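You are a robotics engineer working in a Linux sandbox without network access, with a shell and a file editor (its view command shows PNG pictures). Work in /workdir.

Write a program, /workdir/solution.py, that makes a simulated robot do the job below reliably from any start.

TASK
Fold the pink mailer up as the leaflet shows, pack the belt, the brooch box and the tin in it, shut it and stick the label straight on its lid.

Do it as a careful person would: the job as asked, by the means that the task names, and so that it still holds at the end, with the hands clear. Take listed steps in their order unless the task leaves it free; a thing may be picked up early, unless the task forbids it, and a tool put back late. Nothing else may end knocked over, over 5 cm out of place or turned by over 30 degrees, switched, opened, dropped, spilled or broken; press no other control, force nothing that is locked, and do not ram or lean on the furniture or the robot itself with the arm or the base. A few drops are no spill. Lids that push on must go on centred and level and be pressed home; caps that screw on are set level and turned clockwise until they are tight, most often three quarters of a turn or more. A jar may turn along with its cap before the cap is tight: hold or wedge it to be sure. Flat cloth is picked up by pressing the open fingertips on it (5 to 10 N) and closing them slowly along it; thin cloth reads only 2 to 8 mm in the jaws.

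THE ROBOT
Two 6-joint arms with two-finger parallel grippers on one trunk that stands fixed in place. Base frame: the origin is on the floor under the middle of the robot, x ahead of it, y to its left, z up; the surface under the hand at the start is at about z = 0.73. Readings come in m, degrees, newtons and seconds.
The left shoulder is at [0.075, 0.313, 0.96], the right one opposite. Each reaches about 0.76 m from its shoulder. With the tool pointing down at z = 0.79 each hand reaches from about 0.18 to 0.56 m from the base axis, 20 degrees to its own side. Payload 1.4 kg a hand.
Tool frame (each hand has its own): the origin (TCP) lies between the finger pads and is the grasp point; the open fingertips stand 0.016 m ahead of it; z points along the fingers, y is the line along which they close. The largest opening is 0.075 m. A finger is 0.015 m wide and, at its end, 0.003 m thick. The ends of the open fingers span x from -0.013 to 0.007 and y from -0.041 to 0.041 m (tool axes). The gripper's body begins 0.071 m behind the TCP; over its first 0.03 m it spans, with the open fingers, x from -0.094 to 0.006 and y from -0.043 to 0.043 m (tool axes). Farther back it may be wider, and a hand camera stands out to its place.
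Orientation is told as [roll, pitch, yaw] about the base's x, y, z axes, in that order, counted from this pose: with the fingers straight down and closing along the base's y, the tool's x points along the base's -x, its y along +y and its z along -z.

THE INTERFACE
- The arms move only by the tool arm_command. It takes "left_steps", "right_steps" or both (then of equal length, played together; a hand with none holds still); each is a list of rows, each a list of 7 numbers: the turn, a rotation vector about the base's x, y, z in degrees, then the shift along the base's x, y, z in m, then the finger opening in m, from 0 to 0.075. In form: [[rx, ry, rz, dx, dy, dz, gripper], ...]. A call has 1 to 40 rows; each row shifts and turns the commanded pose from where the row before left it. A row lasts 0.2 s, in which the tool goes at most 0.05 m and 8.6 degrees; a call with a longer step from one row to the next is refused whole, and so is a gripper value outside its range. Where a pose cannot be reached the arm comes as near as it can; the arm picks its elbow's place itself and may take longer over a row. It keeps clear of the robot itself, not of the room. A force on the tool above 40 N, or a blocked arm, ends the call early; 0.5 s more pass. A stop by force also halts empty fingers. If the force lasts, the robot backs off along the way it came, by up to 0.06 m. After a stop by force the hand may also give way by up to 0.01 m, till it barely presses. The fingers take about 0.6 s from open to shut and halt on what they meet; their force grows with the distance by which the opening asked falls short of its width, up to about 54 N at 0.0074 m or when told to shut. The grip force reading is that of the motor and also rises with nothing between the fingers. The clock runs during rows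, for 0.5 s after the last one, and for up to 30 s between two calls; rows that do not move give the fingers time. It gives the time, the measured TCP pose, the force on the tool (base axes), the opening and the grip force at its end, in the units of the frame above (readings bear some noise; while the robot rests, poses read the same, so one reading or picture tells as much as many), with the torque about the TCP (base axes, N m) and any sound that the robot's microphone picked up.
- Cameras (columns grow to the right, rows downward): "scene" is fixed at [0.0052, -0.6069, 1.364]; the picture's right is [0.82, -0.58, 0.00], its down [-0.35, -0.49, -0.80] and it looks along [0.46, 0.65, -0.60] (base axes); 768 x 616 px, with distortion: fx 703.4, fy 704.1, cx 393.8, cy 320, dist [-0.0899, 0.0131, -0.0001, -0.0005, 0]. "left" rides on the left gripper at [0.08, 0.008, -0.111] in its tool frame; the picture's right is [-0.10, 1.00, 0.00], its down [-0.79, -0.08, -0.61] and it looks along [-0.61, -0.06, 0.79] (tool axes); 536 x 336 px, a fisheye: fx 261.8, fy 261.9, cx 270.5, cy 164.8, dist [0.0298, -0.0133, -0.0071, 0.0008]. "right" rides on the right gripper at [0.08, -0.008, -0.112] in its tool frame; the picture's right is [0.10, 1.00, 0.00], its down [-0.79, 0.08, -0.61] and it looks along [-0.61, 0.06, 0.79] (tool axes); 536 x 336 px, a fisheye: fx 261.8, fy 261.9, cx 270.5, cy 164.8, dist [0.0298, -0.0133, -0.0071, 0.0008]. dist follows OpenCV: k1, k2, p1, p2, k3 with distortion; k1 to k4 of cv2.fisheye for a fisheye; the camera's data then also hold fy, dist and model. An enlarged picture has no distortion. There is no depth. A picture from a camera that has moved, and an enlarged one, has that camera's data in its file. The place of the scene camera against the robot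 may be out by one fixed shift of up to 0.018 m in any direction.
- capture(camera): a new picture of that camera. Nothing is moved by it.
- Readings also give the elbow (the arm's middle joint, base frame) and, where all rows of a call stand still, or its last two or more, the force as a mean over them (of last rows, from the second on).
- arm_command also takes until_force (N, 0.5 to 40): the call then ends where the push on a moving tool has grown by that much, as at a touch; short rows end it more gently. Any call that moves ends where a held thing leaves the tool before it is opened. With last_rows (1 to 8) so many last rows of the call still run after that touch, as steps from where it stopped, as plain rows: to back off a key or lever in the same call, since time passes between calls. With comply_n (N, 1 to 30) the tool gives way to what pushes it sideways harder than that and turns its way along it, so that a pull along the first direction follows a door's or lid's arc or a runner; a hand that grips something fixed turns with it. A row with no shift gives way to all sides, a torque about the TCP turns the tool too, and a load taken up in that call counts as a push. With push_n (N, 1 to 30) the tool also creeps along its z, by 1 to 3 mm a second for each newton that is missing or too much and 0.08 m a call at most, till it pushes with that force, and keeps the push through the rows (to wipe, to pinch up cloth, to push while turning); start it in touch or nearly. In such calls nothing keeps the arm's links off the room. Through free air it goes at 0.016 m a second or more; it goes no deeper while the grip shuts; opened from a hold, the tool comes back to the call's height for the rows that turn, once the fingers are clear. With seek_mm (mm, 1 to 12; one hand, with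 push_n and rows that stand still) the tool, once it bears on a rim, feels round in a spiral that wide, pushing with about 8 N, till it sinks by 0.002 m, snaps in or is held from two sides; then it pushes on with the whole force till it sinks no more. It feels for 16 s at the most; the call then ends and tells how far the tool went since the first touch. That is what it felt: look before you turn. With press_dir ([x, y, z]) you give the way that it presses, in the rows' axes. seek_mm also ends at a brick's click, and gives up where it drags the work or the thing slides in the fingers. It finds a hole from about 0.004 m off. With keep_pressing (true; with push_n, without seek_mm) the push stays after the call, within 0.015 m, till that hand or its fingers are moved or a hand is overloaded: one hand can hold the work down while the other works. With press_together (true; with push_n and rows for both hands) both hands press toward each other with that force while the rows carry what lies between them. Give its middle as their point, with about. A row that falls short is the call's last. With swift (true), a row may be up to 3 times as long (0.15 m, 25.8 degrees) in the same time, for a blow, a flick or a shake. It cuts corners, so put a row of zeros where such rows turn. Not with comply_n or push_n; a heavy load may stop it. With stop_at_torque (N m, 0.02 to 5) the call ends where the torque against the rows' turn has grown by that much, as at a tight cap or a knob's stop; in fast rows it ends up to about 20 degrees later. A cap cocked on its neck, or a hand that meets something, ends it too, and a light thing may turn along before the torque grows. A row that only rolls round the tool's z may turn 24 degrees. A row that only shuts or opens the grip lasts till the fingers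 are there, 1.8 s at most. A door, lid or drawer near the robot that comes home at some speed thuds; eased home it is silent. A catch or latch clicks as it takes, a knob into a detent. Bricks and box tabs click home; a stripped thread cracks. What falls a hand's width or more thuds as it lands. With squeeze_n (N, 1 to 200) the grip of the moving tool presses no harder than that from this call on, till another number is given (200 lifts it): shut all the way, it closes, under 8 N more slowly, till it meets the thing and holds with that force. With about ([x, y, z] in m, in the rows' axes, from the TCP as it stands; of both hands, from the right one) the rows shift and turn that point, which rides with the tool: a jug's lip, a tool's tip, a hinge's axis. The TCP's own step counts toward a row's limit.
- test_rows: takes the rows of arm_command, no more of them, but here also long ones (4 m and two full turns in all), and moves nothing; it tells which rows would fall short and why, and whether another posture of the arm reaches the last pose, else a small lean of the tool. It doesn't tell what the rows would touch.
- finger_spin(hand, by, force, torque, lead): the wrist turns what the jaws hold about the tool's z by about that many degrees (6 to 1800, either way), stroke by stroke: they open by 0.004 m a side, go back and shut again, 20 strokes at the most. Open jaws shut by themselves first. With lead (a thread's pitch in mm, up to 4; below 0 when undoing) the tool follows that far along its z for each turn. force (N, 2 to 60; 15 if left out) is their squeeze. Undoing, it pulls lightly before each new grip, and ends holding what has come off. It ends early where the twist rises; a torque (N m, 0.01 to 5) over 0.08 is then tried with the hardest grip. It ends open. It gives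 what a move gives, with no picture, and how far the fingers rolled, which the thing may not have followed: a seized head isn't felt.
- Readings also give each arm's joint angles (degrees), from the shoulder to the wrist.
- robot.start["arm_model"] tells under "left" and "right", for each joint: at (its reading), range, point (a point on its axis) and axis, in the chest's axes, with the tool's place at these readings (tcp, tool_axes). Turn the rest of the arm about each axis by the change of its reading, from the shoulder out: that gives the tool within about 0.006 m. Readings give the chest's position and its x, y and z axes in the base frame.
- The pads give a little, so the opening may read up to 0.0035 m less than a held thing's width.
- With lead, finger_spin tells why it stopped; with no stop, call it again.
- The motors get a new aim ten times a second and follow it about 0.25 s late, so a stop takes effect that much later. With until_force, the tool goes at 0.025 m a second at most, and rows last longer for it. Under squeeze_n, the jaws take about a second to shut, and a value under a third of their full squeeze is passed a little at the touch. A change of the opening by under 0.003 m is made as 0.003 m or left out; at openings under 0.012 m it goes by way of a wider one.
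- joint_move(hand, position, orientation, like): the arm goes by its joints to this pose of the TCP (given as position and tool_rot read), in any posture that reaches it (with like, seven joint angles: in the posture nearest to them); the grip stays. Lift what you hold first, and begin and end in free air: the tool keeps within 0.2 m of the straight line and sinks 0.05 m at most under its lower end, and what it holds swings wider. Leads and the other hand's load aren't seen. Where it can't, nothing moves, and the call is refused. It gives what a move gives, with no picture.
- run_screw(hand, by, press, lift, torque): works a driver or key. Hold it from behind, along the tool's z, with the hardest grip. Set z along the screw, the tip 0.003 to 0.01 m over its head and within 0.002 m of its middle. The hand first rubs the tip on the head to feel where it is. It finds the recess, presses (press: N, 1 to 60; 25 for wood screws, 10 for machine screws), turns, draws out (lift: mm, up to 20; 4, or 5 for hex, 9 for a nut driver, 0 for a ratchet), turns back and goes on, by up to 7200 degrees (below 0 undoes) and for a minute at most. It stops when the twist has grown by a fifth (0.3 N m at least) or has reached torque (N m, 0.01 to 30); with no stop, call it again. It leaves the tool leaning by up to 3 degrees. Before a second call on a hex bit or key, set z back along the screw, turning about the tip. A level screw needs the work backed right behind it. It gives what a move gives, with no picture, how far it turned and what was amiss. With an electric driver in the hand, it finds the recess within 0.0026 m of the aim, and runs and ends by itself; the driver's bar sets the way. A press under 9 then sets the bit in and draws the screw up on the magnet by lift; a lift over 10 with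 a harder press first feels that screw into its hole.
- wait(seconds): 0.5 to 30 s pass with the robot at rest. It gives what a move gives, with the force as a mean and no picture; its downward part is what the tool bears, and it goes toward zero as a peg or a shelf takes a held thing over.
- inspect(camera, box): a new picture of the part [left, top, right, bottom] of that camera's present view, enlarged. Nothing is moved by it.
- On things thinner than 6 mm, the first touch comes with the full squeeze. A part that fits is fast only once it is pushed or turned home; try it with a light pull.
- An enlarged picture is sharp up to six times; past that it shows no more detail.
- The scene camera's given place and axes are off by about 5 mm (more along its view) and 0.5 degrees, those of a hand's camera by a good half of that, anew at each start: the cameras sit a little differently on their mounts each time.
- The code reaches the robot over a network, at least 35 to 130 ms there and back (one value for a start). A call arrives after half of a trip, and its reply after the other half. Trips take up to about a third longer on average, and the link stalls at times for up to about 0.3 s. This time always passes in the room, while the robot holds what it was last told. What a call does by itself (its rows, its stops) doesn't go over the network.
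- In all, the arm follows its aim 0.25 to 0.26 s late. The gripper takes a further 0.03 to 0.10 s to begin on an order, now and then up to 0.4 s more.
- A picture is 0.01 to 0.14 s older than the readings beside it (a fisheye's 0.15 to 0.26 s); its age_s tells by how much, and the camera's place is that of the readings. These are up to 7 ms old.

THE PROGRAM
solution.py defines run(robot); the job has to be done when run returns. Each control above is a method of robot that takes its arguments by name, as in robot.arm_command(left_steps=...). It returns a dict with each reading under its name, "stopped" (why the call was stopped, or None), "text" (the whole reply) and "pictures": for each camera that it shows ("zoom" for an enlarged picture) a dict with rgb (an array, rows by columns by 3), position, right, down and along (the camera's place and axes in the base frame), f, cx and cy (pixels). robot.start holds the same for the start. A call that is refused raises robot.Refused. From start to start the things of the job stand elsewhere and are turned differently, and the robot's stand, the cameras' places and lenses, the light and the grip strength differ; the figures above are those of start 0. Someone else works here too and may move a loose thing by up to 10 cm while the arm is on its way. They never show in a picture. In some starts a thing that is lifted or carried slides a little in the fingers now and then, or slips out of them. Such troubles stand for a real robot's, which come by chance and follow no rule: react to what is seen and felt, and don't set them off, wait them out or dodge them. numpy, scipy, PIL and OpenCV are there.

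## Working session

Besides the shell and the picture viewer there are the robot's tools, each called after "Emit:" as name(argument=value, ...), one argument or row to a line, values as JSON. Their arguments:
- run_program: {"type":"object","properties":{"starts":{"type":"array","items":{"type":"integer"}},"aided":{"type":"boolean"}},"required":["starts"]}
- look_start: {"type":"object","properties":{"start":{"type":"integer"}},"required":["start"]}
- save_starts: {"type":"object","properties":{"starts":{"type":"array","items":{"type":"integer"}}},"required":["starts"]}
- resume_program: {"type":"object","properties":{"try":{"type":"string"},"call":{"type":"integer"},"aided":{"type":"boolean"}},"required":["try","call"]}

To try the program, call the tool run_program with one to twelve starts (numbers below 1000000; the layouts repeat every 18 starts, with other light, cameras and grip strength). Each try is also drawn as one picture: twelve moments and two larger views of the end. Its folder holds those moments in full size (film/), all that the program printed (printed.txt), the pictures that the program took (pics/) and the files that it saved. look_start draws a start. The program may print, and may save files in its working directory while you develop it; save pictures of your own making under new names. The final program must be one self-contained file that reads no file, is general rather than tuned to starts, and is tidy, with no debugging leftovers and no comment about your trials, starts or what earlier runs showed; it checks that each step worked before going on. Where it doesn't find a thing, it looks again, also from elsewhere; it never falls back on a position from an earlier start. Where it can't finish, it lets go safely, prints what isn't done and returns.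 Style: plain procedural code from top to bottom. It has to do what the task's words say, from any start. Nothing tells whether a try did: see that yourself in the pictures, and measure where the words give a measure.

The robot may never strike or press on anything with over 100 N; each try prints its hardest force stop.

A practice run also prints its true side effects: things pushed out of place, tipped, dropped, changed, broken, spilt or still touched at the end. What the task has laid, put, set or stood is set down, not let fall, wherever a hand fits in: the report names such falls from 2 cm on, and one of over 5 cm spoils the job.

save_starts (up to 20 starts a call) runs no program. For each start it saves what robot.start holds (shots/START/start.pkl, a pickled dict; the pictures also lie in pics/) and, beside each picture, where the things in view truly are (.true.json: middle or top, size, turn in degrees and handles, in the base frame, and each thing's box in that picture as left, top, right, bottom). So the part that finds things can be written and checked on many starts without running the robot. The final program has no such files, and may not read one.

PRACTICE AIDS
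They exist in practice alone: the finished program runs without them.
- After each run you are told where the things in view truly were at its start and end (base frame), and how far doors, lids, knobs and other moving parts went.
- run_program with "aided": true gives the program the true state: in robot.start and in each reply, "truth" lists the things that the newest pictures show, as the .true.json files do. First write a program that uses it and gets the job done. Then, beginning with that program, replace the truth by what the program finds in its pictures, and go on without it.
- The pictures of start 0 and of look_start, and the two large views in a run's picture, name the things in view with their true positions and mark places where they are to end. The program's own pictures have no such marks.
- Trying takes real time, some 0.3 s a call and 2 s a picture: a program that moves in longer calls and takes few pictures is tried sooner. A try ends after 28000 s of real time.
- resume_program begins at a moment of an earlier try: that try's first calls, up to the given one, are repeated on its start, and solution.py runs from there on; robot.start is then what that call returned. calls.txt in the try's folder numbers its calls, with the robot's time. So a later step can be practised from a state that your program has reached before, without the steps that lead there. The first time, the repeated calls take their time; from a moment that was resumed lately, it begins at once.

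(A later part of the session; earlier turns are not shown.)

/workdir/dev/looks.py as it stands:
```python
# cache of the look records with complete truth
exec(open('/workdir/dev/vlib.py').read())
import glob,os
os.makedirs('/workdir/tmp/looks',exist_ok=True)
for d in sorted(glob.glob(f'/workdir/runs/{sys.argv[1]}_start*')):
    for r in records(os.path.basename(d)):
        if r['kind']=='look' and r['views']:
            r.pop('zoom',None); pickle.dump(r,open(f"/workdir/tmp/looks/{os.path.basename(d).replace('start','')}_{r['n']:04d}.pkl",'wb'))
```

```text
truly, at the end (base frame, m): pink mailer middle [0.379, -0.015, 0.731], turned -90.0 degrees; belt middle [0.374, 0.288, 0.744], turned -99.0 degrees; pink mailer inside top [0.383, -0.015, 0.733], turned -90.0 degrees; brooch box middle [0.453, 0.277, 0.744], turned -95.0 degrees; tin middle [0.532, 0.265, 0.744], turned -99.0 degrees; label middle [0.438, -0.447, 0.805], turned -64.0 degrees; label feeder middle [0.479, -0.427, 0.767], turned -64.0 degrees; pink mailer right inner wall middle [0.379, -0.201, 0.733], turned to 0.8 degrees (shut 90.0, open 0.0); order tray middle [0.453, 0.277, 0.736], turned -99.0 degrees; pink mailer right wall top middle [0.379, -0.168, 0.732], turned to 0.7 degrees (shut 90.0, open 0.0); pink mailer left wall top middle [0.379, 0.118, 0.777], turned to 39.0 degrees (shut 90.0, open 0.0); pink mailer left inner wall middle [0.379, 0.098, 0.801], turned to 52.4 degrees (shut 90.0, open 0.0); pink mailer right front ear middle [0.345, -0.1, 0.763], turned to 90.4 degrees (shut 90.0, open 0.0); pink mailer right outer wall middle [0.379, -0.134, 0.732], turned to 0.3 degrees (shut 90.0, open 0.0); pink mailer right lid wing middle [0.464, -0.115, 0.841], turned to -1.4 degrees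 (shut 90.0, open 0.0); pink mailer left outer wall middle [0.379, 0.096, 0.752], turned to 42.9 degrees (shut 90.0, open 0.0)
truly, parts that move: pink mailer front wall turns from 90 (shut) to 0 (open) degrees: 0 at the start, 0 to 140.7 on the way, 82.7 at the end; pink mailer left front ear turns from 90 (shut) to 0 (open) degrees: -0 at the start, -12.1 to 160.1 on the way, 79.4 at the end; pink mailer right front ear turns from 90 (shut) to 0 (open) degrees: -0 at the start, -12.1 to 161.3 on the way, 90.4 at the end; pink mailer left outer wall turns from 90 (shut) to 0 (open) degrees: -0 at the start, -0 to 90.2 on the way, 42.9 at the end; pink mailer right outer wall turns from 90 (shut) to 0 (open) degrees: -0 at the start, -0.2 to 10.3 on the way, 0.3 at the end; pink mailer left wall top turns from 90 (shut) to 0 (open) degrees: 0 at the start, -0.1 to 89.1 on the way, 39 at the end; pink mailer back wall turns from 90 (shut) to 0 (open) degrees: -0 at the start, -0.5 to 142.4 on the way, 74.8 at the end; pink mailer right wall top turns from 90 (shut) to 0 (open) degrees: 0 at the start, -0.3 to 4.8 on the way, 0.7 at the end
Trouble: the left side's tabs did not click
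Trouble: the left side's tabs did not click
FAILED do_left_side Failed('it did not work in several tries')

start 24: the program ran to its end; ended at 1886 s after 1562 calls; force stops 0; side effects: none; picture: runs/074_start24/film.png
truly, at the start (base frame, m): pink mailer middle [0.333, -0.042, 0.731], turned -52.0 degrees; belt middle [0.44, 0.28, 0.744], turned -64.0 degrees; pink mailer inside top [0.336, -0.04, 0.733], turned -52.0 degrees; brooch box middle [0.512, 0.315, 0.744], turned -60.0 degrees; tin middle [0.584, 0.35, 0.744], turned -64.0 degrees; label middle [0.377, -0.314, 0.805], turned -119.0 degrees; pink mailer front wall middle [0.266, -0.094, 0.731], turned to 0.0 degrees (shut 90.0, open 0.0); pink mailer right outer wall middle [0.406, -0.136, 0.731], turned to -0.0 degrees (shut 90.0, open 0.0); pink mailer back wall middle [0.4, 0.01, 0.731], turned to -0.0 degrees (shut 90.0, open 0.0); pink mailer right front ear middle [0.334, -0.179, 0.731], turned to -0.0 degrees (shut 90.0, open 0.0); pink mailer left outer wall middle [0.26, 0.052, 0.731], turned to -0.0 degrees (shut 90.0, open 0.0); pink mailer right wall top middle [0.426, -0.163, 0.731], turned to 0.0 degrees (shut 90.0, open 0.0); pink mailer right back ear middle [0.465, -0.077, 0.731], turned to 0.0 degrees (shut 90.0, open 0.0); pink mailer left front ear middle [0.201, -0.007, 0.731], turned to -0.0 degrees (shut 90.0, open 0.0); pink mailer left back ear middle [0.332, 0.095, 0.731], turned to 0.0 degrees (shut 90.0, open 0.0); pink mailer left wall top middle [0.239, 0.079, 0.731], turned to 0.0 degrees (shut 90.0, open 0.0)
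truly, at the end (base frame, m): pink mailer middle [0.424, 0.013, 0.731], turned -85.0 degrees; belt middle [0.435, 0.04, 0.741], turned -61.0 degrees; pink mailer inside top [0.428, 0.013, 0.733], turned -85.0 degrees; brooch box middle [0.452, -0.023, 0.741], turned -82.0 degrees; tin middle [0.395, 0.011, 0.741], turned -58.0 degrees; label middle [0.377, -0.314, 0.805], turned -119.0 degrees; label feeder middle [0.416, -0.336, 0.767], turned -119.0 degrees; order tray middle [0.512, 0.315, 0.736], turned -64.0 degrees; pink mailer left wall top middle [0.417, 0.098, 0.793], turned to 80.4 degrees (shut 90.0, open 0.0); pink mailer left lid wing middle [0.444, 0.092, 0.844], turned to 90.7 degrees (shut 90.0, open 0.0); pink mailer left outer wall middle [0.416, 0.101, 0.762], turned to 89.6 degrees (shut 90.0, open 0.0); pink mailer right wall top middle [0.432, -0.072, 0.793], turned to 87.5 degrees (shut 90.0, open 0.0); pink mailer left inner wall middle [0.417, 0.094, 0.764], turned to 98.9 degrees (shut 90.0, open 0.0); pink mailer right lid wing middle [0.458, -0.063, 0.844], turned to 86.7 degrees (shut 90.0, open 0.0); yellow t-shirt middle [0.535, -0.525, 0.736], its own corners (two of the hem, then the upper outer ends) [[0.369, -0.649, 0.732], [0.701, -0.649, 0.732], [0.604, -0.546, 0.735], [0.466, -0.541, 0.735]], the middle of its top edge [0.535, -0.625, 0.736], 51% lying open; pink mailer right outer wall middle [0.432, -0.075, 0.762], turned to 89.6 degrees (shut 90.0, open 0.0)
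truly, parts that move: pink mailer front wall turns from 90 (shut) to 0 (open) degrees: 0 at the start, 0 to 140 on the way, 89.8 at the end; pink mailer right outer wall turns from 90 (shut) to 0 (open) degrees: -0 at the start, -0.1 to 90.4 on the way, 89.6 at the end; pink mailer back wall turns from 90 (shut) to 0 (open) degrees: -0 at the start, -0 to 141.1 on the way, 91 at the end; pink mailer right front ear turns from 90 (shut) to 0 (open) degrees: -0 at the start, -10.6 to 159.8 on the way, 89.5 at the end; pink mailer left outer wall turns from 90 (shut) to 0 (open) degrees: -0 at the start, -0.1 to 90.3 on the way, 89.6 at the end; pink mailer right wall top turns from 90 (shut) to 0 (open) degrees: 0 at the start, -0.4 to 98 on the way, 87.5 at the end; pink mailer right back ear turns from 90 (shut) to 0 (open) degrees: 0 at the start, -10.1 to 150.2 on the way, 89.5 at the end; pink mailer left front ear turns from 90 (shut) to 0 (open) degrees: -0 at the start, -10.6 to 159.9 on the way, 89.5 at the end
Trouble: an arm was stopped: stopped in row 4 (left hand): the arm was blocked; the commanded pose is now the measured one
Trouble: an arm was stopped: stopped in row 5 (left hand): the arm was blocked; the commanded pose is now the measured one
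Trouble: an arm was stopped: stopped in row 5 (left hand): the arm was blocked; the commanded pose is now the measured one
FAILED do_right_wing Failed('it did not work in several tries')

start 25: the program ran to its end; ended at 1467 s after 1116 calls; force stops 0; side effects: none; picture: runs/074_start25/film.png
truly, at the start (base frame, m): pink mailer middle [0.461, -0.117, 0.731], turned -95.0 degrees; belt middle [0.618, 0.167, 0.744], turned -1.0 degrees; pink mailer inside top [0.465, -0.118, 0.733], turned -95.0 degrees; brooch box middle [0.619, 0.247, 0.744], turned 3.0 degrees; tin middle [0.62, 0.327, 0.744], turned -1.0 degrees; label middle [0.489, -0.442, 0.805], turned -93.0 degrees; label feeder middle [0.534, -0.445, 0.767], turned -93.0 degrees; pink mailer right inner wall middle [0.445, -0.303, 0.731], turned to 0.0 degrees (shut 90.0, open 0.0); pink mailer right front ear middle [0.369, -0.219, 0.731], turned to -0.0 degrees (shut 90.0, open 0.0); pink mailer right wall top middle [0.448, -0.27, 0.731], turned to 0.0 degrees (shut 90.0, open 0.0); pink mailer right outer wall middle [0.451, -0.236, 0.731], turned to -0.0 degrees (shut 90.0, open 0.0)
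truly, at the end (base frame, m): pink mailer middle [0.41, -0.081, 0.732], turned -95.0 degrees; belt middle [0.618, 0.167, 0.744], turned -1.0 degrees; pink mailer inside top [0.414, -0.081, 0.733], turned -95.0 degrees; brooch box middle [0.619, 0.247, 0.744], turned 3.0 degrees; tin middle [0.62, 0.327, 0.744], turned -1.0 degrees; label middle [0.489, -0.442, 0.805], turned -93.0 degrees; pink mailer right inner wall middle [0.393, -0.266, 0.732], turned to 0.1 degrees (shut 90.0, open 0.0); pink mailer right front ear middle [0.342, -0.184, 0.76], turned to -0.5 degrees (shut 90.0, open 0.0); pink mailer right wall top middle [0.396, -0.233, 0.732], turned to -0.1 degrees (shut 90.0, open 0.0); pink mailer right outer wall middle [0.399, -0.2, 0.732], turned to 0.1 degrees (shut 90.0, open 0.0); label feeder middle [0.534, -0.445, 0.767], turned -93.0 degrees; pink mailer right back ear middle [0.483, -0.197, 0.732], turned to 1.2 degrees (shut 90.0, open 0.0); pink mailer front wall middle [0.351, -0.076, 0.761], turned to 81.2 degrees (shut 90.0, open 0.0); pink mailer left inner wall middle [0.426, 0.104, 0.733], turned to 0.1 degrees (shut 90.0, open 0.0); pink mailer left front ear middle [0.361, 0.032, 0.761], turned to -0.5 degrees (shut 90.0, open 0.0); pink mailer left wall top middle [0.423, 0.071, 0.732], turned to 0.1 degrees (shut 90.0, open 0.0)
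truly, parts that move: pink mailer right inner wall turns from 90 (shut) to 0 (open) degrees: 0 at the start, 0 to 1.4 on the way, 0.1 at the end; pink mailer right front ear turns from 90 (shut) to 0 (open) degrees: -0 at the start, -7.9 to 0.1 on the way, -0.5 at the end; pink mailer right wall top turns from 90 (shut) to 0 (open) degrees: 0 at the start, -0.1 to 4.7 on the way, -0.1 at the end; pink mailer right outer wall turns from 90 (shut) to 0 (open) degrees: -0 at the start, -0.1 to 2.8 on the way, 0.1 at the end; pink mailer left inner wall turns from 90 (shut) to 0 (open) degrees: 0 at the start, 0 to 0.2 on the way, 0.1 at the end; pink mailer front wall turns from 90 (shut) to 0 (open) degrees: 0 at the start, 0 to 138.7 on the way, 81.2 at the end; pink mailer right back ear turns from 90 (shut) to 0 (open) degrees: 0 at the start, 0 to 1.3 on the way, 1.2 at the end; pink mailer left front ear turns from 90 (shut) to 0 (open) degrees: -0 at the start, -7.9 to -0 on the way, -0.5 at the end
FAILED do_back_wall Failed('it did not work in several tries')

start 26: the program ran to its end; ended at 1399 s after 1159 calls; force stops 0; side effects: none; picture: runs/074_start26/film.png
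truly, at the start (base frame, m): pink mailer middle [0.501, -0.044, 0.731], turned -52.0 degrees; belt middle [0.577, 0.314, 0.744], turned 40.0 degrees; pink mailer inside top [0.504, -0.042, 0.733], turned -52.0 degrees; brooch box middle [0.525, 0.375, 0.744], turned 44.0 degrees; tin middle [0.473, 0.436, 0.744], turned 40.0 degrees; label middle [0.479, -0.348, 0.805], turned -80.0 degrees; label feeder middle [0.523, -0.34, 0.767], turned -80.0 degrees; order tray middle [0.525, 0.375, 0.736], turned 40.0 degrees; pink mailer right front ear middle [0.501, -0.181, 0.731], turned to -0.0 degrees (shut 90.0, open 0.0)
truly, at the end (base frame, m): pink mailer middle [0.406, 0.075, 0.731], turned -80.0 degrees; belt middle [0.577, 0.314, 0.744], turned 40.0 degrees; pink mailer inside top [0.41, 0.075, 0.733], turned -80.0 degrees; brooch box middle [0.525, 0.375, 0.744], turned 44.0 degrees; tin middle [0.473, 0.436, 0.744], turned 40.0 degrees; label middle [0.479, -0.348, 0.805], turned -80.0 degrees; pink mailer left inner wall middle [0.381, 0.211, 0.778], turned to 61.7 degrees (shut 90.0, open 0.0); pink mailer left wall top middle [0.379, 0.222, 0.748], turned to 39.9 degrees (shut 90.0, open 0.0); pink mailer left lid wing middle [0.46, 0.186, 0.844], turned to -1.3 degrees (shut 90.0, open 0.0); pink mailer left front ear middle [0.356, 0.157, 0.764], turned to 78.6 degrees (shut 90.0, open 0.0); pink mailer left outer wall middle [0.385, 0.191, 0.739], turned to 13.3 degrees (shut 90.0, open 0.0); label feeder middle [0.523, -0.34, 0.767], turned -80.0 degrees; pink mailer left back ear middle [0.425, 0.165, 0.764], turned to 88.4 degrees (shut 90.0, open 0.0); order tray middle [0.525, 0.375, 0.736], turned 40.0 degrees; pink mailer front wall middle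 [0.349, 0.064, 0.761], turned to 82.2 degrees (shut 90.0, open 0.0); pink mailer tuck flap middle [0.49, 0.09, 0.921], turned to 0.6 degrees (shut 90.0, open 0.0)
truly, parts that move: pink mailer right front ear turns from 90 (shut) to 0 (open) degrees: -0 at the start, -9.5 to 160.6 on the way, 90.6 at the end; pink mailer left inner wall turns from 90 (shut) to 0 (open) degrees: 0 at the start, 0 to 110.8 on the way, 61.7 at the end; pink mailer left wall top turns from 90 (shut) to 0 (open) degrees: 0 at the start, -0.2 to 74.5 on the way, 39.9 at the end; pink mailer left outer wall turns from 90 (shut) to 0 (open) degrees: -0 at the start, -0.6 to 90 on the way, 13.3 at the end; pink mailer left back ear turns from 90 (shut) to 0 (open) degrees: 0 at the start, -10.2 to 156.2 on the way, 88.4 at the end; pink mailer front wall turns from 90 (shut) to 0 (open) degrees: 0 at the start, 0 to 139.5 on the way, 82.2 at the end; pink mailer left front ear turns from 90 (shut) to 0 (open) degrees: -0 at the start, -9.5 to 161.6 on the way, 78.6 at the end; pink mailer right outer wall turns from 90 (shut) to 0 (open) degrees: -0 at the start, -0.1 to 12.5 on the way, 0.7 at the end
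Trouble: the left side's tabs did not click
Trouble: an arm was stopped: stopped in row 14 (left hand): the arm was blocked; the commanded pose is now the measured one
Trouble: the left side's tabs did not click
FAILED do_left_side Failed('it did not work in several tries')

start 27: the program ran to its end; ended at 665 s after 503 calls; force stops 0; side effects: none; picture: runs/074_start27/film.png
truly, at the start (base frame, m): pink mailer middle [0.297, -0.024, 0.731], turned -96.0 degrees; belt middle [0.456, 0.426, 0.744], turned 131.0 degrees; pink mailer inside top [0.301, -0.025, 0.733], turned -96.0 degrees; brooch box middle [0.396, 0.373, 0.744], turned 135.0 degrees; tin middle [0.336, 0.32, 0.744], turned 131.0 degrees; label middle [0.39, -0.288, 0.805], turned -75.0 degrees; order tray middle [0.396, 0.373, 0.736], turned 131.0 degrees; label feeder middle [0.433, -0.276, 0.767], turned -75.0 degrees; pink mailer left inner wall middle [0.317, 0.161, 0.731], turned to 0.0 degrees (shut 90.0, open 0.0); yellow t-shirt middle [0.535, -0.525, 0.736], its own corners (two of the hem, then the upper outer ends) [[0.369, -0.649, 0.732], [0.701, -0.649, 0.732], [0.604, -0.546, 0.735], [0.466, -0.541, 0.735]], the middle of its top edge [0.535, -0.625, 0.736], 51% lying open; pink mailer left wall top middle [0.313, 0.128, 0.731], turned to 0.0 degrees (shut 90.0, open 0.0); pink mailer left outer wall middle [0.31, 0.094, 0.731], turned to -0.0 degrees (shut 90.0, open 0.0); pink mailer left front ear middle [0.226, 0.093, 0.731], turned to -0.0 degrees (shut 90.0, open 0.0); pink mailer left back ear middle [0.391, 0.075, 0.731], turned to 0.0 degrees (shut 90.0, open 0.0); pink mailer right inner wall middle [0.277, -0.209, 0.731], turned to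 0.0 degrees (shut 90.0, open 0.0); pink mailer right wall top middle [0.28, -0.176, 0.731], turned to 0.0 degrees (shut 90.0, open 0.0)
truly, at the end (base frame, m): pink mailer middle [0.278, -0.015, 0.732], turned -84.0 degrees; belt middle [0.456, 0.426, 0.744], turned 131.0 degrees; pink mailer inside top [0.282, -0.015, 0.733], turned -84.0 degrees; brooch box middle [0.396, 0.373, 0.744], turned 135.0 degrees; tin middle [0.336, 0.32, 0.744], turned 131.0 degrees; label middle [0.39, -0.288, 0.805], turned -75.0 degrees; order tray middle [0.396, 0.373, 0.736], turned 131.0 degrees; label feeder middle [0.433, -0.276, 0.767], turned -75.0 degrees; pink mailer right inner wall middle [0.298, -0.2, 0.731], turned to 0.1 degrees (shut 90.0, open 0.0); pink mailer left inner wall middle [0.258, 0.17, 0.732], turned to 0.2 degrees (shut 90.0, open 0.0); pink mailer right wall top middle [0.295, -0.167, 0.732], turned to -0.1 degrees (shut 90.0, open 0.0); pink mailer left wall top middle [0.261, 0.137, 0.732], turned to -0.2 degrees (shut 90.0, open 0.0); pink mailer right outer wall middle [0.291, -0.134, 0.732], turned to 0.0 degrees (shut 90.0, open 0.0); pink mailer right front ear middle [0.207, -0.132, 0.732], turned to 0.0 degrees (shut 90.0, open 0.0); pink mailer left outer wall middle [0.265, 0.103, 0.732], turned to 0.0 degrees (shut 90.0, open 0.0); pink mailer right back ear middle [0.372, -0.114, 0.732], turned to 0.0 degrees (shut 90.0, open 0.0)
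truly, parts that move: pink mailer left inner wall turns from 90 (shut) to 0 (open) degrees: 0 at the start, 0 to 0.2 on the way, 0.2 at the end; pink mailer left wall top turns from 90 (shut) to 0 (open) degrees: 0 at the start, -0.2 to 0 on the way, -0.2 at the end; pink mailer left outer wall turns from 90 (shut) to 0 (open) degrees: -0 at the start, -0 to -0 on the way, 0 at the end; pink mailer left front ear turns from 90 (shut) to 0 (open) degrees: -0 at the start, -0 to -0 on the way, -0 at the end; pink mailer left back ear turns from 90 (shut) to 0 (open) degrees: 0 at the start, 0 to 0 on the way, 0 at the end; pink mailer right inner wall turns from 90 (shut) to 0 (open) degrees: 0 at the start, 0 to 0.2 on the way, 0.1 at the end; pink mailer right wall top turns from 90 (shut) to 0 (open) degrees: 0 at the start, -0.1 to 0 on the way, -0.1 at the end; pink mailer right back ear turns from 90 (shut) to 0 (open) degrees: 0 at the start, 0 to 0 on the way, 0 at the end
Trouble: the arms cannot make a move: left hand would fall short: row 3 (row 3: the arm would meet the robot's body; short by 0.014 m and 3.0 degrees; another posture of the arm reaches the last pose)
Trouble: the arms cannot make a move: left hand would fall short: row 2, 3 (row 2: the arm would meet the robot's body; short by 0.004 m and 1.0 degrees; another posture of the arm reaches the last pose)
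Trouble: the arms cannot make a move: left hand would fall short: row 2, 3 (row 2: the arm would meet the robot's body; short by 0.004 m and 1.0 degrees; another posture of the arm reaches the last pose)
Trouble: the arms cannot make a move: left hand would fall short: row 2, 3 (row 2: the arm would meet the robot's body; short by 0.004 m and 1.0 degrees; another posture of the arm reaches the last pose)
FAILED do_front_wall Failed('it did not work in several tries')
```

```bash
cd /workdir; cat lg.sh; for s in 19 20; do echo "--- $s"; grep -E "LOOK|TROUBLE|place|=====|room" runs/074_start$s/log.txt | cut -c1-150 | tail -17; done
```

```text
#!/bin/bash
# lg.sh RUN START first_call last_call [exclude-regex]
awk -v a=${3:-0} -v b=${4:-99999} '$1+0>=a && $1+0<=b' runs/$1_start$2/log.txt | grep -v -E "^[0-9]+ (${5:-settle|room|plan|saved|lag|spot})" | sed -E 's/np.float64//g; s/ +/ /g; s/\[ /[/g; s/ (l|t|llw|rlw|lbe|rbe|lfe|rfe|row|low)=-?1\b//g' | cut -c1-${W:-170}
--- 19
430 ===== 3 do_right_ears t=522 real=424
430 place 0.7 [358.  -15.  730.3] -90.0 0
430 room left 0.0
472 LOOK 3 c=0.91 moved 3.3,4.6,0.3 bw:79 | err -0.2,1.4,-0.2 | M[368 -22 732] -90 t0 bw=79 fw=89 lbe=-1 lfe=-1 l=1 rfe=-1
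583 LOOK 6 c=0.69 moved -0.2,-0.2,0.2 fw:-10 bw:76 rfe:25 rbe:88 | err -1.3,1.2,-0.1 !rfe:25/91 | M[368 -23 731] -90 t0 lfe=-1 rbe=88 rfe=91 rlw=1
583 place 0.1 [362.5 -18.1 730.3] -89.6 0
583 room left inf
583 TROUBLE there is no room to take hold of the front wall
606 LOOK 6 c=0.66 moved -0.1,-0.0,0.1 fw:-13 bw:76 rfe:36 rbe:88 | err -1.5,1.2,0.0 !rfe:36/91 | M[368 -23 731] -90 t0 lfe=-1 rbe=88 rfe=91 rlw=1
606 place 0.1 [362.4 -18.  730.3] -89.5 0
606 room left inf
606 TROUBLE there is no room to take hold of the front wall
629 LOOK 6 c=0.68 moved 0.1,0.1,0.0 fw:-13 bw:76 rfe:26 rbe:89 | err -1.4,1.2,0.0 !rfe:26/91 | M[368 -23 731] -90 t0 lfe=-1 rbe=88 rfe=91 rlw=1
629 place 0.1 [362.5 -18.  730.3] -89.5 0
629 room left inf
629 TROUBLE there is no room to take hold of the front wall
652 LOOK 6 c=0.63 moved -0.0,0.0,-0.0 fw:-14 bw:76 rfe:23 rbe:88 | err -1.4,1.3,0.0 !rfe:23/91 | M[368 -23 731] -90 t0 lfe=-1 rbe=88 rfe=91 rlw=1
--- 20
727 place 46.7 [374.   60.  730.4] -90.0 0
727 room right 0.0
769 LOOK 3 c=0.91 moved -0.4,-2.0,0.6 bw:71 | err -1.0,-2.0,0.1 | M[372  59 731] -89 t0 bw=72 fw=90 lfe=-1 l=8 rbe=91 rfe=86 rlw=1
870 LOOK 6 c=0.96 moved 0.7,2.2,-0.4 fw:81 bw:70 lfe:93 lbe:85 | err -0.3,-1.8,0.7 | M[374  59 731] -90 t0 lbe=85 lfe=94
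870 ===== 5 do_left_side t=1060 real=887
906 LOOK 3 c=0.91 moved -0.3,6.6,-2.1 lfe:92 lbe:83 | err -1.6,-3.3,-0.5 | M[382  58 732] -91 t0 bw=90 fw=82 lbe=85 l=7 rbe=88 rfe=86
906 room left inf
906 TROUBLE there is no room for the left hand to work
935 LOOK 6 c=0.97 moved 0.2,2.9,1.0 bw:80 lbe:84 low:1 liw:-1 | err -0.3,-1.4,0.6 | M[383  59 731] -91 t0 lbe=85 lfe=94
971 LOOK 3 c=0.84 moved -1.9,3.1,-1.4 lfe:93 lbe:84 | err -1.1,-3.3,0.2 | M[388  60 732] -92 t0 bw=87 fw=82 l=7 rbe=88 rfe=86 t=1
971 room left inf
971 TROUBLE there is no room for the left hand to work
1000 LOOK 6 c=0.97 moved 0.8,2.0,0.2 bw:80 lbe:85 low:1 liw:-1 | err -0.4,-1.2,0.3 | M[388  60 731] -92 t0 lbe=85 lfe=93
1032 LOOK 3 c=0.87 moved 0.6,2.7,-1.3 lfe:92 lbe:82 | err 0.5,-3.5,-0.0 | M[393  60 732] -93 t0 bw=88 fw=82 lbe=85 l=7 rbe=88 rfe=86
1032 room left inf
1032 TROUBLE there is no room for the left hand to work
1061 LOOK 6 c=0.97 moved -0.3,1.9,0.2 bw:80 lbe:84 low:1 liw:-1 | err 0.2,-1.6,0.2 | M[393  60 731] -93 t0 lbe=85 lfe=93
```

```bash
cd /workdir; export OMP_NUM_THREADS=1 OPENBLAS_NUM_THREADS=1; python3 dev/looks.py '074' | tail -1; DRAW=1 python3 dev/t_fit.py 074_19_0583; grep -h LOOK runs/074_start*/log.txt | grep -E '!|c=0\.[0-7]' | cut -c1-130 | sed 's/| M.*//'
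```

```text
074_19_0583 6 c=0.69 d=-1.3,1.2,-0.1 tilt=0 t=1.2 fw:90>-10/81 bw:79>76/76 rfe:91>25/91 rbe:91>88/88
1145 LOOK 6 c=0.96 moved 1.5,-0.4,0.6 bw:89 low:87 | err 0.5,-2.3,-0.0 !lwt:90/84 
1239 LOOK 6 c=0.95 moved 1.1,4.5,-0.7 row:90 | err 0.3,1.2,-0.3 !lwt:90/84 
1289 LOOK 1 c=0.70 moved 4.8,7.0,-0.3 | err 1.9,1.3,0.4 !lwt:90/84 
1347 LOOK 1 c=0.59 moved 3.0,5.8,0.5 | err 1.7,2.2,-0.0 !lwt:90/84 
1393 LOOK 1 c=0.85 moved 1.1,-1.3,0.3 | err 2.9,0.9,0.3 !lwt:90/84 
1418 LOOK 6 c=0.95 moved -2.9,-0.8,-0.6 l:-2 | err 0.0,0.1,-0.4 !lwt:90/84 
1577 LOOK 6 c=0.95 moved -0.5,1.8,-1.0 l:-2 t:67 llw:89 | err 0.2,0.1,0.5 !lwt:90/83 
1615 LOOK 3 c=0.95 moved 0.0,-0.1,-0.6 l:-2 t:69 rlw:1 | err 0.3,0.0,-0.1 !lwt:90/83 
1700 LOOK 6 c=0.96 moved -8.4,18.7,3.2 l:2 t:64 rlw:93 | err -0.4,0.7,0.1 !lwt:90/83 
1756 LOOK 6 c=0.97 moved 1.3,-6.9,-0.6 l:91 t:82 | err 1.2,-1.2,-0.5 !lwt:90/83 
1857 LOOK 1 c=0.89 moved -1.3,-1.6,-0.1 | err -0.0,-1.8,0.4 !lwt:90/83 !liw:90/96 
1882 LOOK 6 c=0.97 moved 1.1,0.9,-0.3 | err 1.1,-0.9,0.2 !lwt:90/83 
232 LOOK 5 c=0.61 moved -0.2,1.5,0.0 fw:7 | err -0.2,1.5,0.0 
321 LOOK 5 c=0.59 moved 0.4,0.8,0.2 fw:81 | err -0.3,1.6,0.3 
583 LOOK 6 c=0.69 moved -0.2,-0.2,0.2 fw:-10 bw:76 rfe:25 rbe:88 | err -1.3,1.2,-0.1 !rfe:25/91 
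606 LOOK 6 c=0.66 moved -0.1,-0.0,0.1 fw:-13 bw:76 rfe:36 rbe:88 | err -1.5,1.2,0.0 !rfe:36/91 
629 LOOK 6 c=0.68 moved 0.1,0.1,0.0 fw:-13 bw:76 rfe:26 rbe:89 | err -1.4,1.2,0.0 !rfe:26/91 
652 LOOK 6 c=0.63 moved -0.0,0.0,-0.0 fw:-14 bw:76 rfe:23 rbe:88 | err -1.4,1.3,0.0 !rfe:23/91 
764 LOOK 3 c=0.89 moved 1.2,0.2,-0.1 bw:70 | err 0.2,-2.6,0.3 !lbe:0/8 
873 LOOK 6 c=0.94 moved 0.7,2.3,0.3 fw:82 bw:65 rfe:92 rbe:86 | err -0.2,-1.2,0.6 !lbe:0/8 
1272 LOOK 1 c=0.65 moved 5.1,8.3,-0.1 | err -0.8,-0.4,0.9 
1326 LOOK 1 c=0.56 moved 0.9,9.6,-0.2 | err -0.7,0.2,0.6 
1661 LOOK 6 c=0.96 moved -1.7,1.0,0.0 l:-2 t:74 rlw:96 | err -2.3,-0.3,0.7 !rlw:96/89 
1717 LOOK 6 c=0.97 moved 1.6,-5.1,-0.8 l:91 t:81 | err 0.2,-1.4,0.9 !rlw:96/89 
1818 LOOK 1 c=0.91 moved -0.3,3.1,0.0 | err -0.2,1.8,0.9 !rlw:96/89 !t:81/88 
1843 LOOK 6 c=0.97 moved 0.8,-2.7,-0.3 | err 0.6,-0.9,0.6 !rlw:96/89 
1954 LOOK 1 c=0.90 moved -0.8,2.4,0.4 | err -0.2,1.5,1.0 !rlw:96/89 !t:81/88 
1979 LOOK 6 c=0.97 moved 0.8,-2.2,-0.4 | err 0.6,-0.7,0.6 !rlw:96/89 
2074 LOOK 1 c=0.91 moved -0.7,1.2,0.1 | err -0.3,2.5,0.7 !rlw:96/89 !t:81/88 
2099 LOOK 6 c=0.94 moved 1.4,-2.0,-0.2 | err 1.2,0.5,0.5 !rlw:96/89 
1100 LOOK 3 c=0.92 moved -1.1,-2.0,0.1 bw:79 | err -0.4,-0.5,-0.0 !lbe:0/-7 
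1509 LOOK 6 c=0.96 moved -0.3,-1.9,-0.7 bw:90 low:87 | err 0.1,-0.7,-0.8 !liw:90/99 !lwt:90/80 
1535 LOOK 3 c=0.94 moved 2.7,-1.7,-0.6 | err 0.5,-0.2,-0.7 !liw:90/99 !lwt:90/81 
1607 LOOK 6 c=0.94 moved -0.4,7.2,0.6 row:90 | err -0.8,2.7,-0.6 !liw:90/99 !lwt:90/80 
1663 LOOK 1 c=0.66 moved 8.0,3.2,-0.2 | err 0.8,-1.6,-0.7 !liw:90/99 !lwt:90/80 
1727 LOOK 1 c=0.69 moved -1.0,11.4,0.5 | err 1.3,7.3,-0.3 !liw:90/99 !lwt:90/80 
1771 LOOK 1 c=0.66 moved 0.1,-4.4,-0.1 | err 1.4,2.9,-0.4 !liw:90/99 !lwt:90/80 
1796 LOOK 6 c=0.93 moved -1.7,-1.9,-0.1 l:-2 | err -0.3,1.0,-0.5 !liw:90/99 !lwt:90/80 
1830 LOOK 3 c=0.92 moved -3.0,-3.6,-0.3 l:-5 t:4 llw:-3 | err -0.3,-2.5,-0.8 !lwt:90/80 
1876 LOOK 3 c=0.93 moved -0.3,2.0,1.2 l:-3 t:70 | err -0.2,0.4,0.4 !lwt:90/80 
1951 LOOK 6 c=0.96 moved -1.9,1.5,-1.3 l:-1 t:69 llw:94 | err -0.5,0.3,0.1 !liw:90/100 !lwt:90/80 
1983 LOOK 3 c=0.92 moved -0.2,1.5,-0.2 l:-0 t:70 rlw:3 | err -0.7,1.9,-1.2 !liw:90/100 !lwt:90/80 
2056 LOOK 6 c=0.95 moved 0.2,-1.1,0.2 l:-0 t:68 rlw:94 | err -0.2,1.8,0.0 !liw:90/100 !lwt:90/80 
2118 LOOK 6 c=0.95 moved -4.2,-12.1,-0.8 l:67 t:96 | err -1.4,0.2,-0.7 !liw:90/100 !lwt:90/80 
2180 LOOK 6 c=0.96 moved -0.7,-14.4,1.4 l:88 t:79 | err -0.1,0.9,-0.3 !liw:90/100 !lwt:90/79 
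2289 LOOK 1 c=0.89 moved 1.0,0.8,-0.7 | err 0.9,1.6,-1.1 !liw:90/100 !lwt:90/79 !t:79/88 
2314 LOOK 6 c=0.97 moved -0.3,-0.4,0.3 | err 0.6,1.2,-0.8 !liw:90/100 !lwt:90/79 
2425 LOOK 1 c=0.90 moved 0.2,0.3,-0.2 | err 0.8,1.5,-1.1 !liw:90/100 !lwt:90/79 !t:79/88 
2450 LOOK 6 c=0.97 moved -0.8,-0.5,-0.1 | err -0.0,1.0,-1.2 !liw:90/100 !lwt:90/79 
2557 LOOK 1 c=0.90 moved 0.7,0.7,0.1 | err 0.7,1.6,-1.1 !liw:90/100 !lwt:90/79 !t:79/88 
2582 LOOK 6 c=0.96 moved -1.3,-0.3,-0.1 | err -0.6,1.4,-1.1 !liw:90/100 !lwt:90/79 
2689 LOOK 1 c=0.89 moved 1.5,0.3,0.0 | err 0.9,1.6,-1.1 !liw:90/100 !lwt:90/79 !t:79/88 
2714 LOOK 6 c=0.97 moved -1.5,-0.4,-0.0 | err -0.6,1.3,-1.1 !liw:90/100 !lwt:90/79 
1306 LOOK 6 c=0.73 moved -150.7,-54.8,-36.5 bw:67 lbe:89 low:59 liw:26 | err -0.1,-1.8,0.5 !fw:82/66 !lfe:78/69 !low:59/44 !lwt:26
1359 LOOK 6 c=0.90 moved 1.2,1.3,0.0 bw:73 lbe:87 low:42 liw:46 | err -0.3,-1.3,-0.0 !lwt:46/39 !liw:46/52 
819 LOOK 6 c=0.97 moved -0.6,3.9,-1.7 bw:90 low:88 | err -1.4,-1.8,0.5 !lwt:90/82 
851 LOOK 3 c=0.94 moved 0.6,0.4,0.2 | err 0.3,-1.6,0.4 !lwt:90/82 !liw:90/99 
921 LOOK 6 c=0.96 moved -2.2,5.5,-0.2 row:90 | err -1.7,0.1,-0.0 !lwt:90/81 
979 LOOK 1 c=0.64 moved 6.3,10.7,-0.4 | err -0.6,0.8,0.6 !lwt:90/81 !liw:90/98 
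1033 LOOK 1 c=0.59 moved -11.3,10.9,-0.1 | err -1.0,1.6,0.5 !lwt:90/81 !liw:90/98 
1077 LOOK 1 c=0.66 moved 1.9,0.4,-0.3 | err -0.0,2.0,0.1 !lwt:90/81 !liw:90/98 
1102 LOOK 6 c=0.95 moved -2.0,-2.3,0.4 l:-2 | err -2.0,-0.3,0.5 !lwt:90/81 
1136 LOOK 3 c=0.95 moved -0.7,-1.9,-0.5 l:-4 t:3 llw:-0 | err -1.7,-1.2,0.0 !lwt:90/81 
1186 LOOK 3 c=0.94 moved 1.5,-1.6,1.1 l:-3 t:68 | err -1.2,-0.8,1.2 !lwt:90/81 
1261 LOOK 6 c=0.96 moved -0.2,1.9,-1.2 l:-2 t:65 llw:90 | err -0.4,-1.0,-0.1 !lwt:90/81 
1322 LOOK 6 c=0.96 moved -1.8,11.2,0.0 l:1 t:63 rlw:-1 | err -1.2,-0.8,-0.1 !lwt:90/81 
1353 LOOK 3 c=0.95 moved -1.7,0.5,0.5 l:1 t:64 rlw:-0 | err -1.9,-3.3,0.4 !lwt:90/81 !liw:90/99 
1444 LOOK 6 c=0.95 moved -9.2,17.2,5.0 l:4 t:61 rlw:5 | err -1.4,-2.0,0.4 !lwt:90/80 !liw:90/99 
1483 LOOK 3 c=0.94 moved -1.6,-1.4,0.5 l:2 t:64 rlw:4 | err -2.0,-3.5,0.9 !lwt:90/80 !liw:90/99 
1562 LOOK 6 c=0.94 moved -0.5,13.3,-0.6 l:5 t:58 rlw:86 | err -1.6,-0.3,0.3 !lwt:90/80 !liw:90/99 
897 LOOK 6 c=0.96 moved 2.0,-5.4,6.3 bw:78 lbe:81 low:40 liw:54 | err -0.1,0.1,-0.5 !liw:54/65 !lwt:54/42 !lbe:81/88 
933 LOOK 3 c=0.91 moved -4.3,4.4,-2.2 lfe:92 lbe:81 | err -2.1,0.9,-0.7 !lbe:81/88 
1008 LOOK 6 c=0.96 moved -11.6,-4.5,0.4 bw:78 lbe:80 low:16 liw:54 | err 0.1,-0.1,-0.3 !liw:54/64 !lwt:54/42 !lbe:80/70 !lfe:92/73
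1159 LOOK 6 c=0.95 moved 1.6,0.5,-0.5 bw:79 lbe:87 low:11 liw:52 | err 0.9,0.7,-0.2 !liw:52/62 !lwt:52/40 
```

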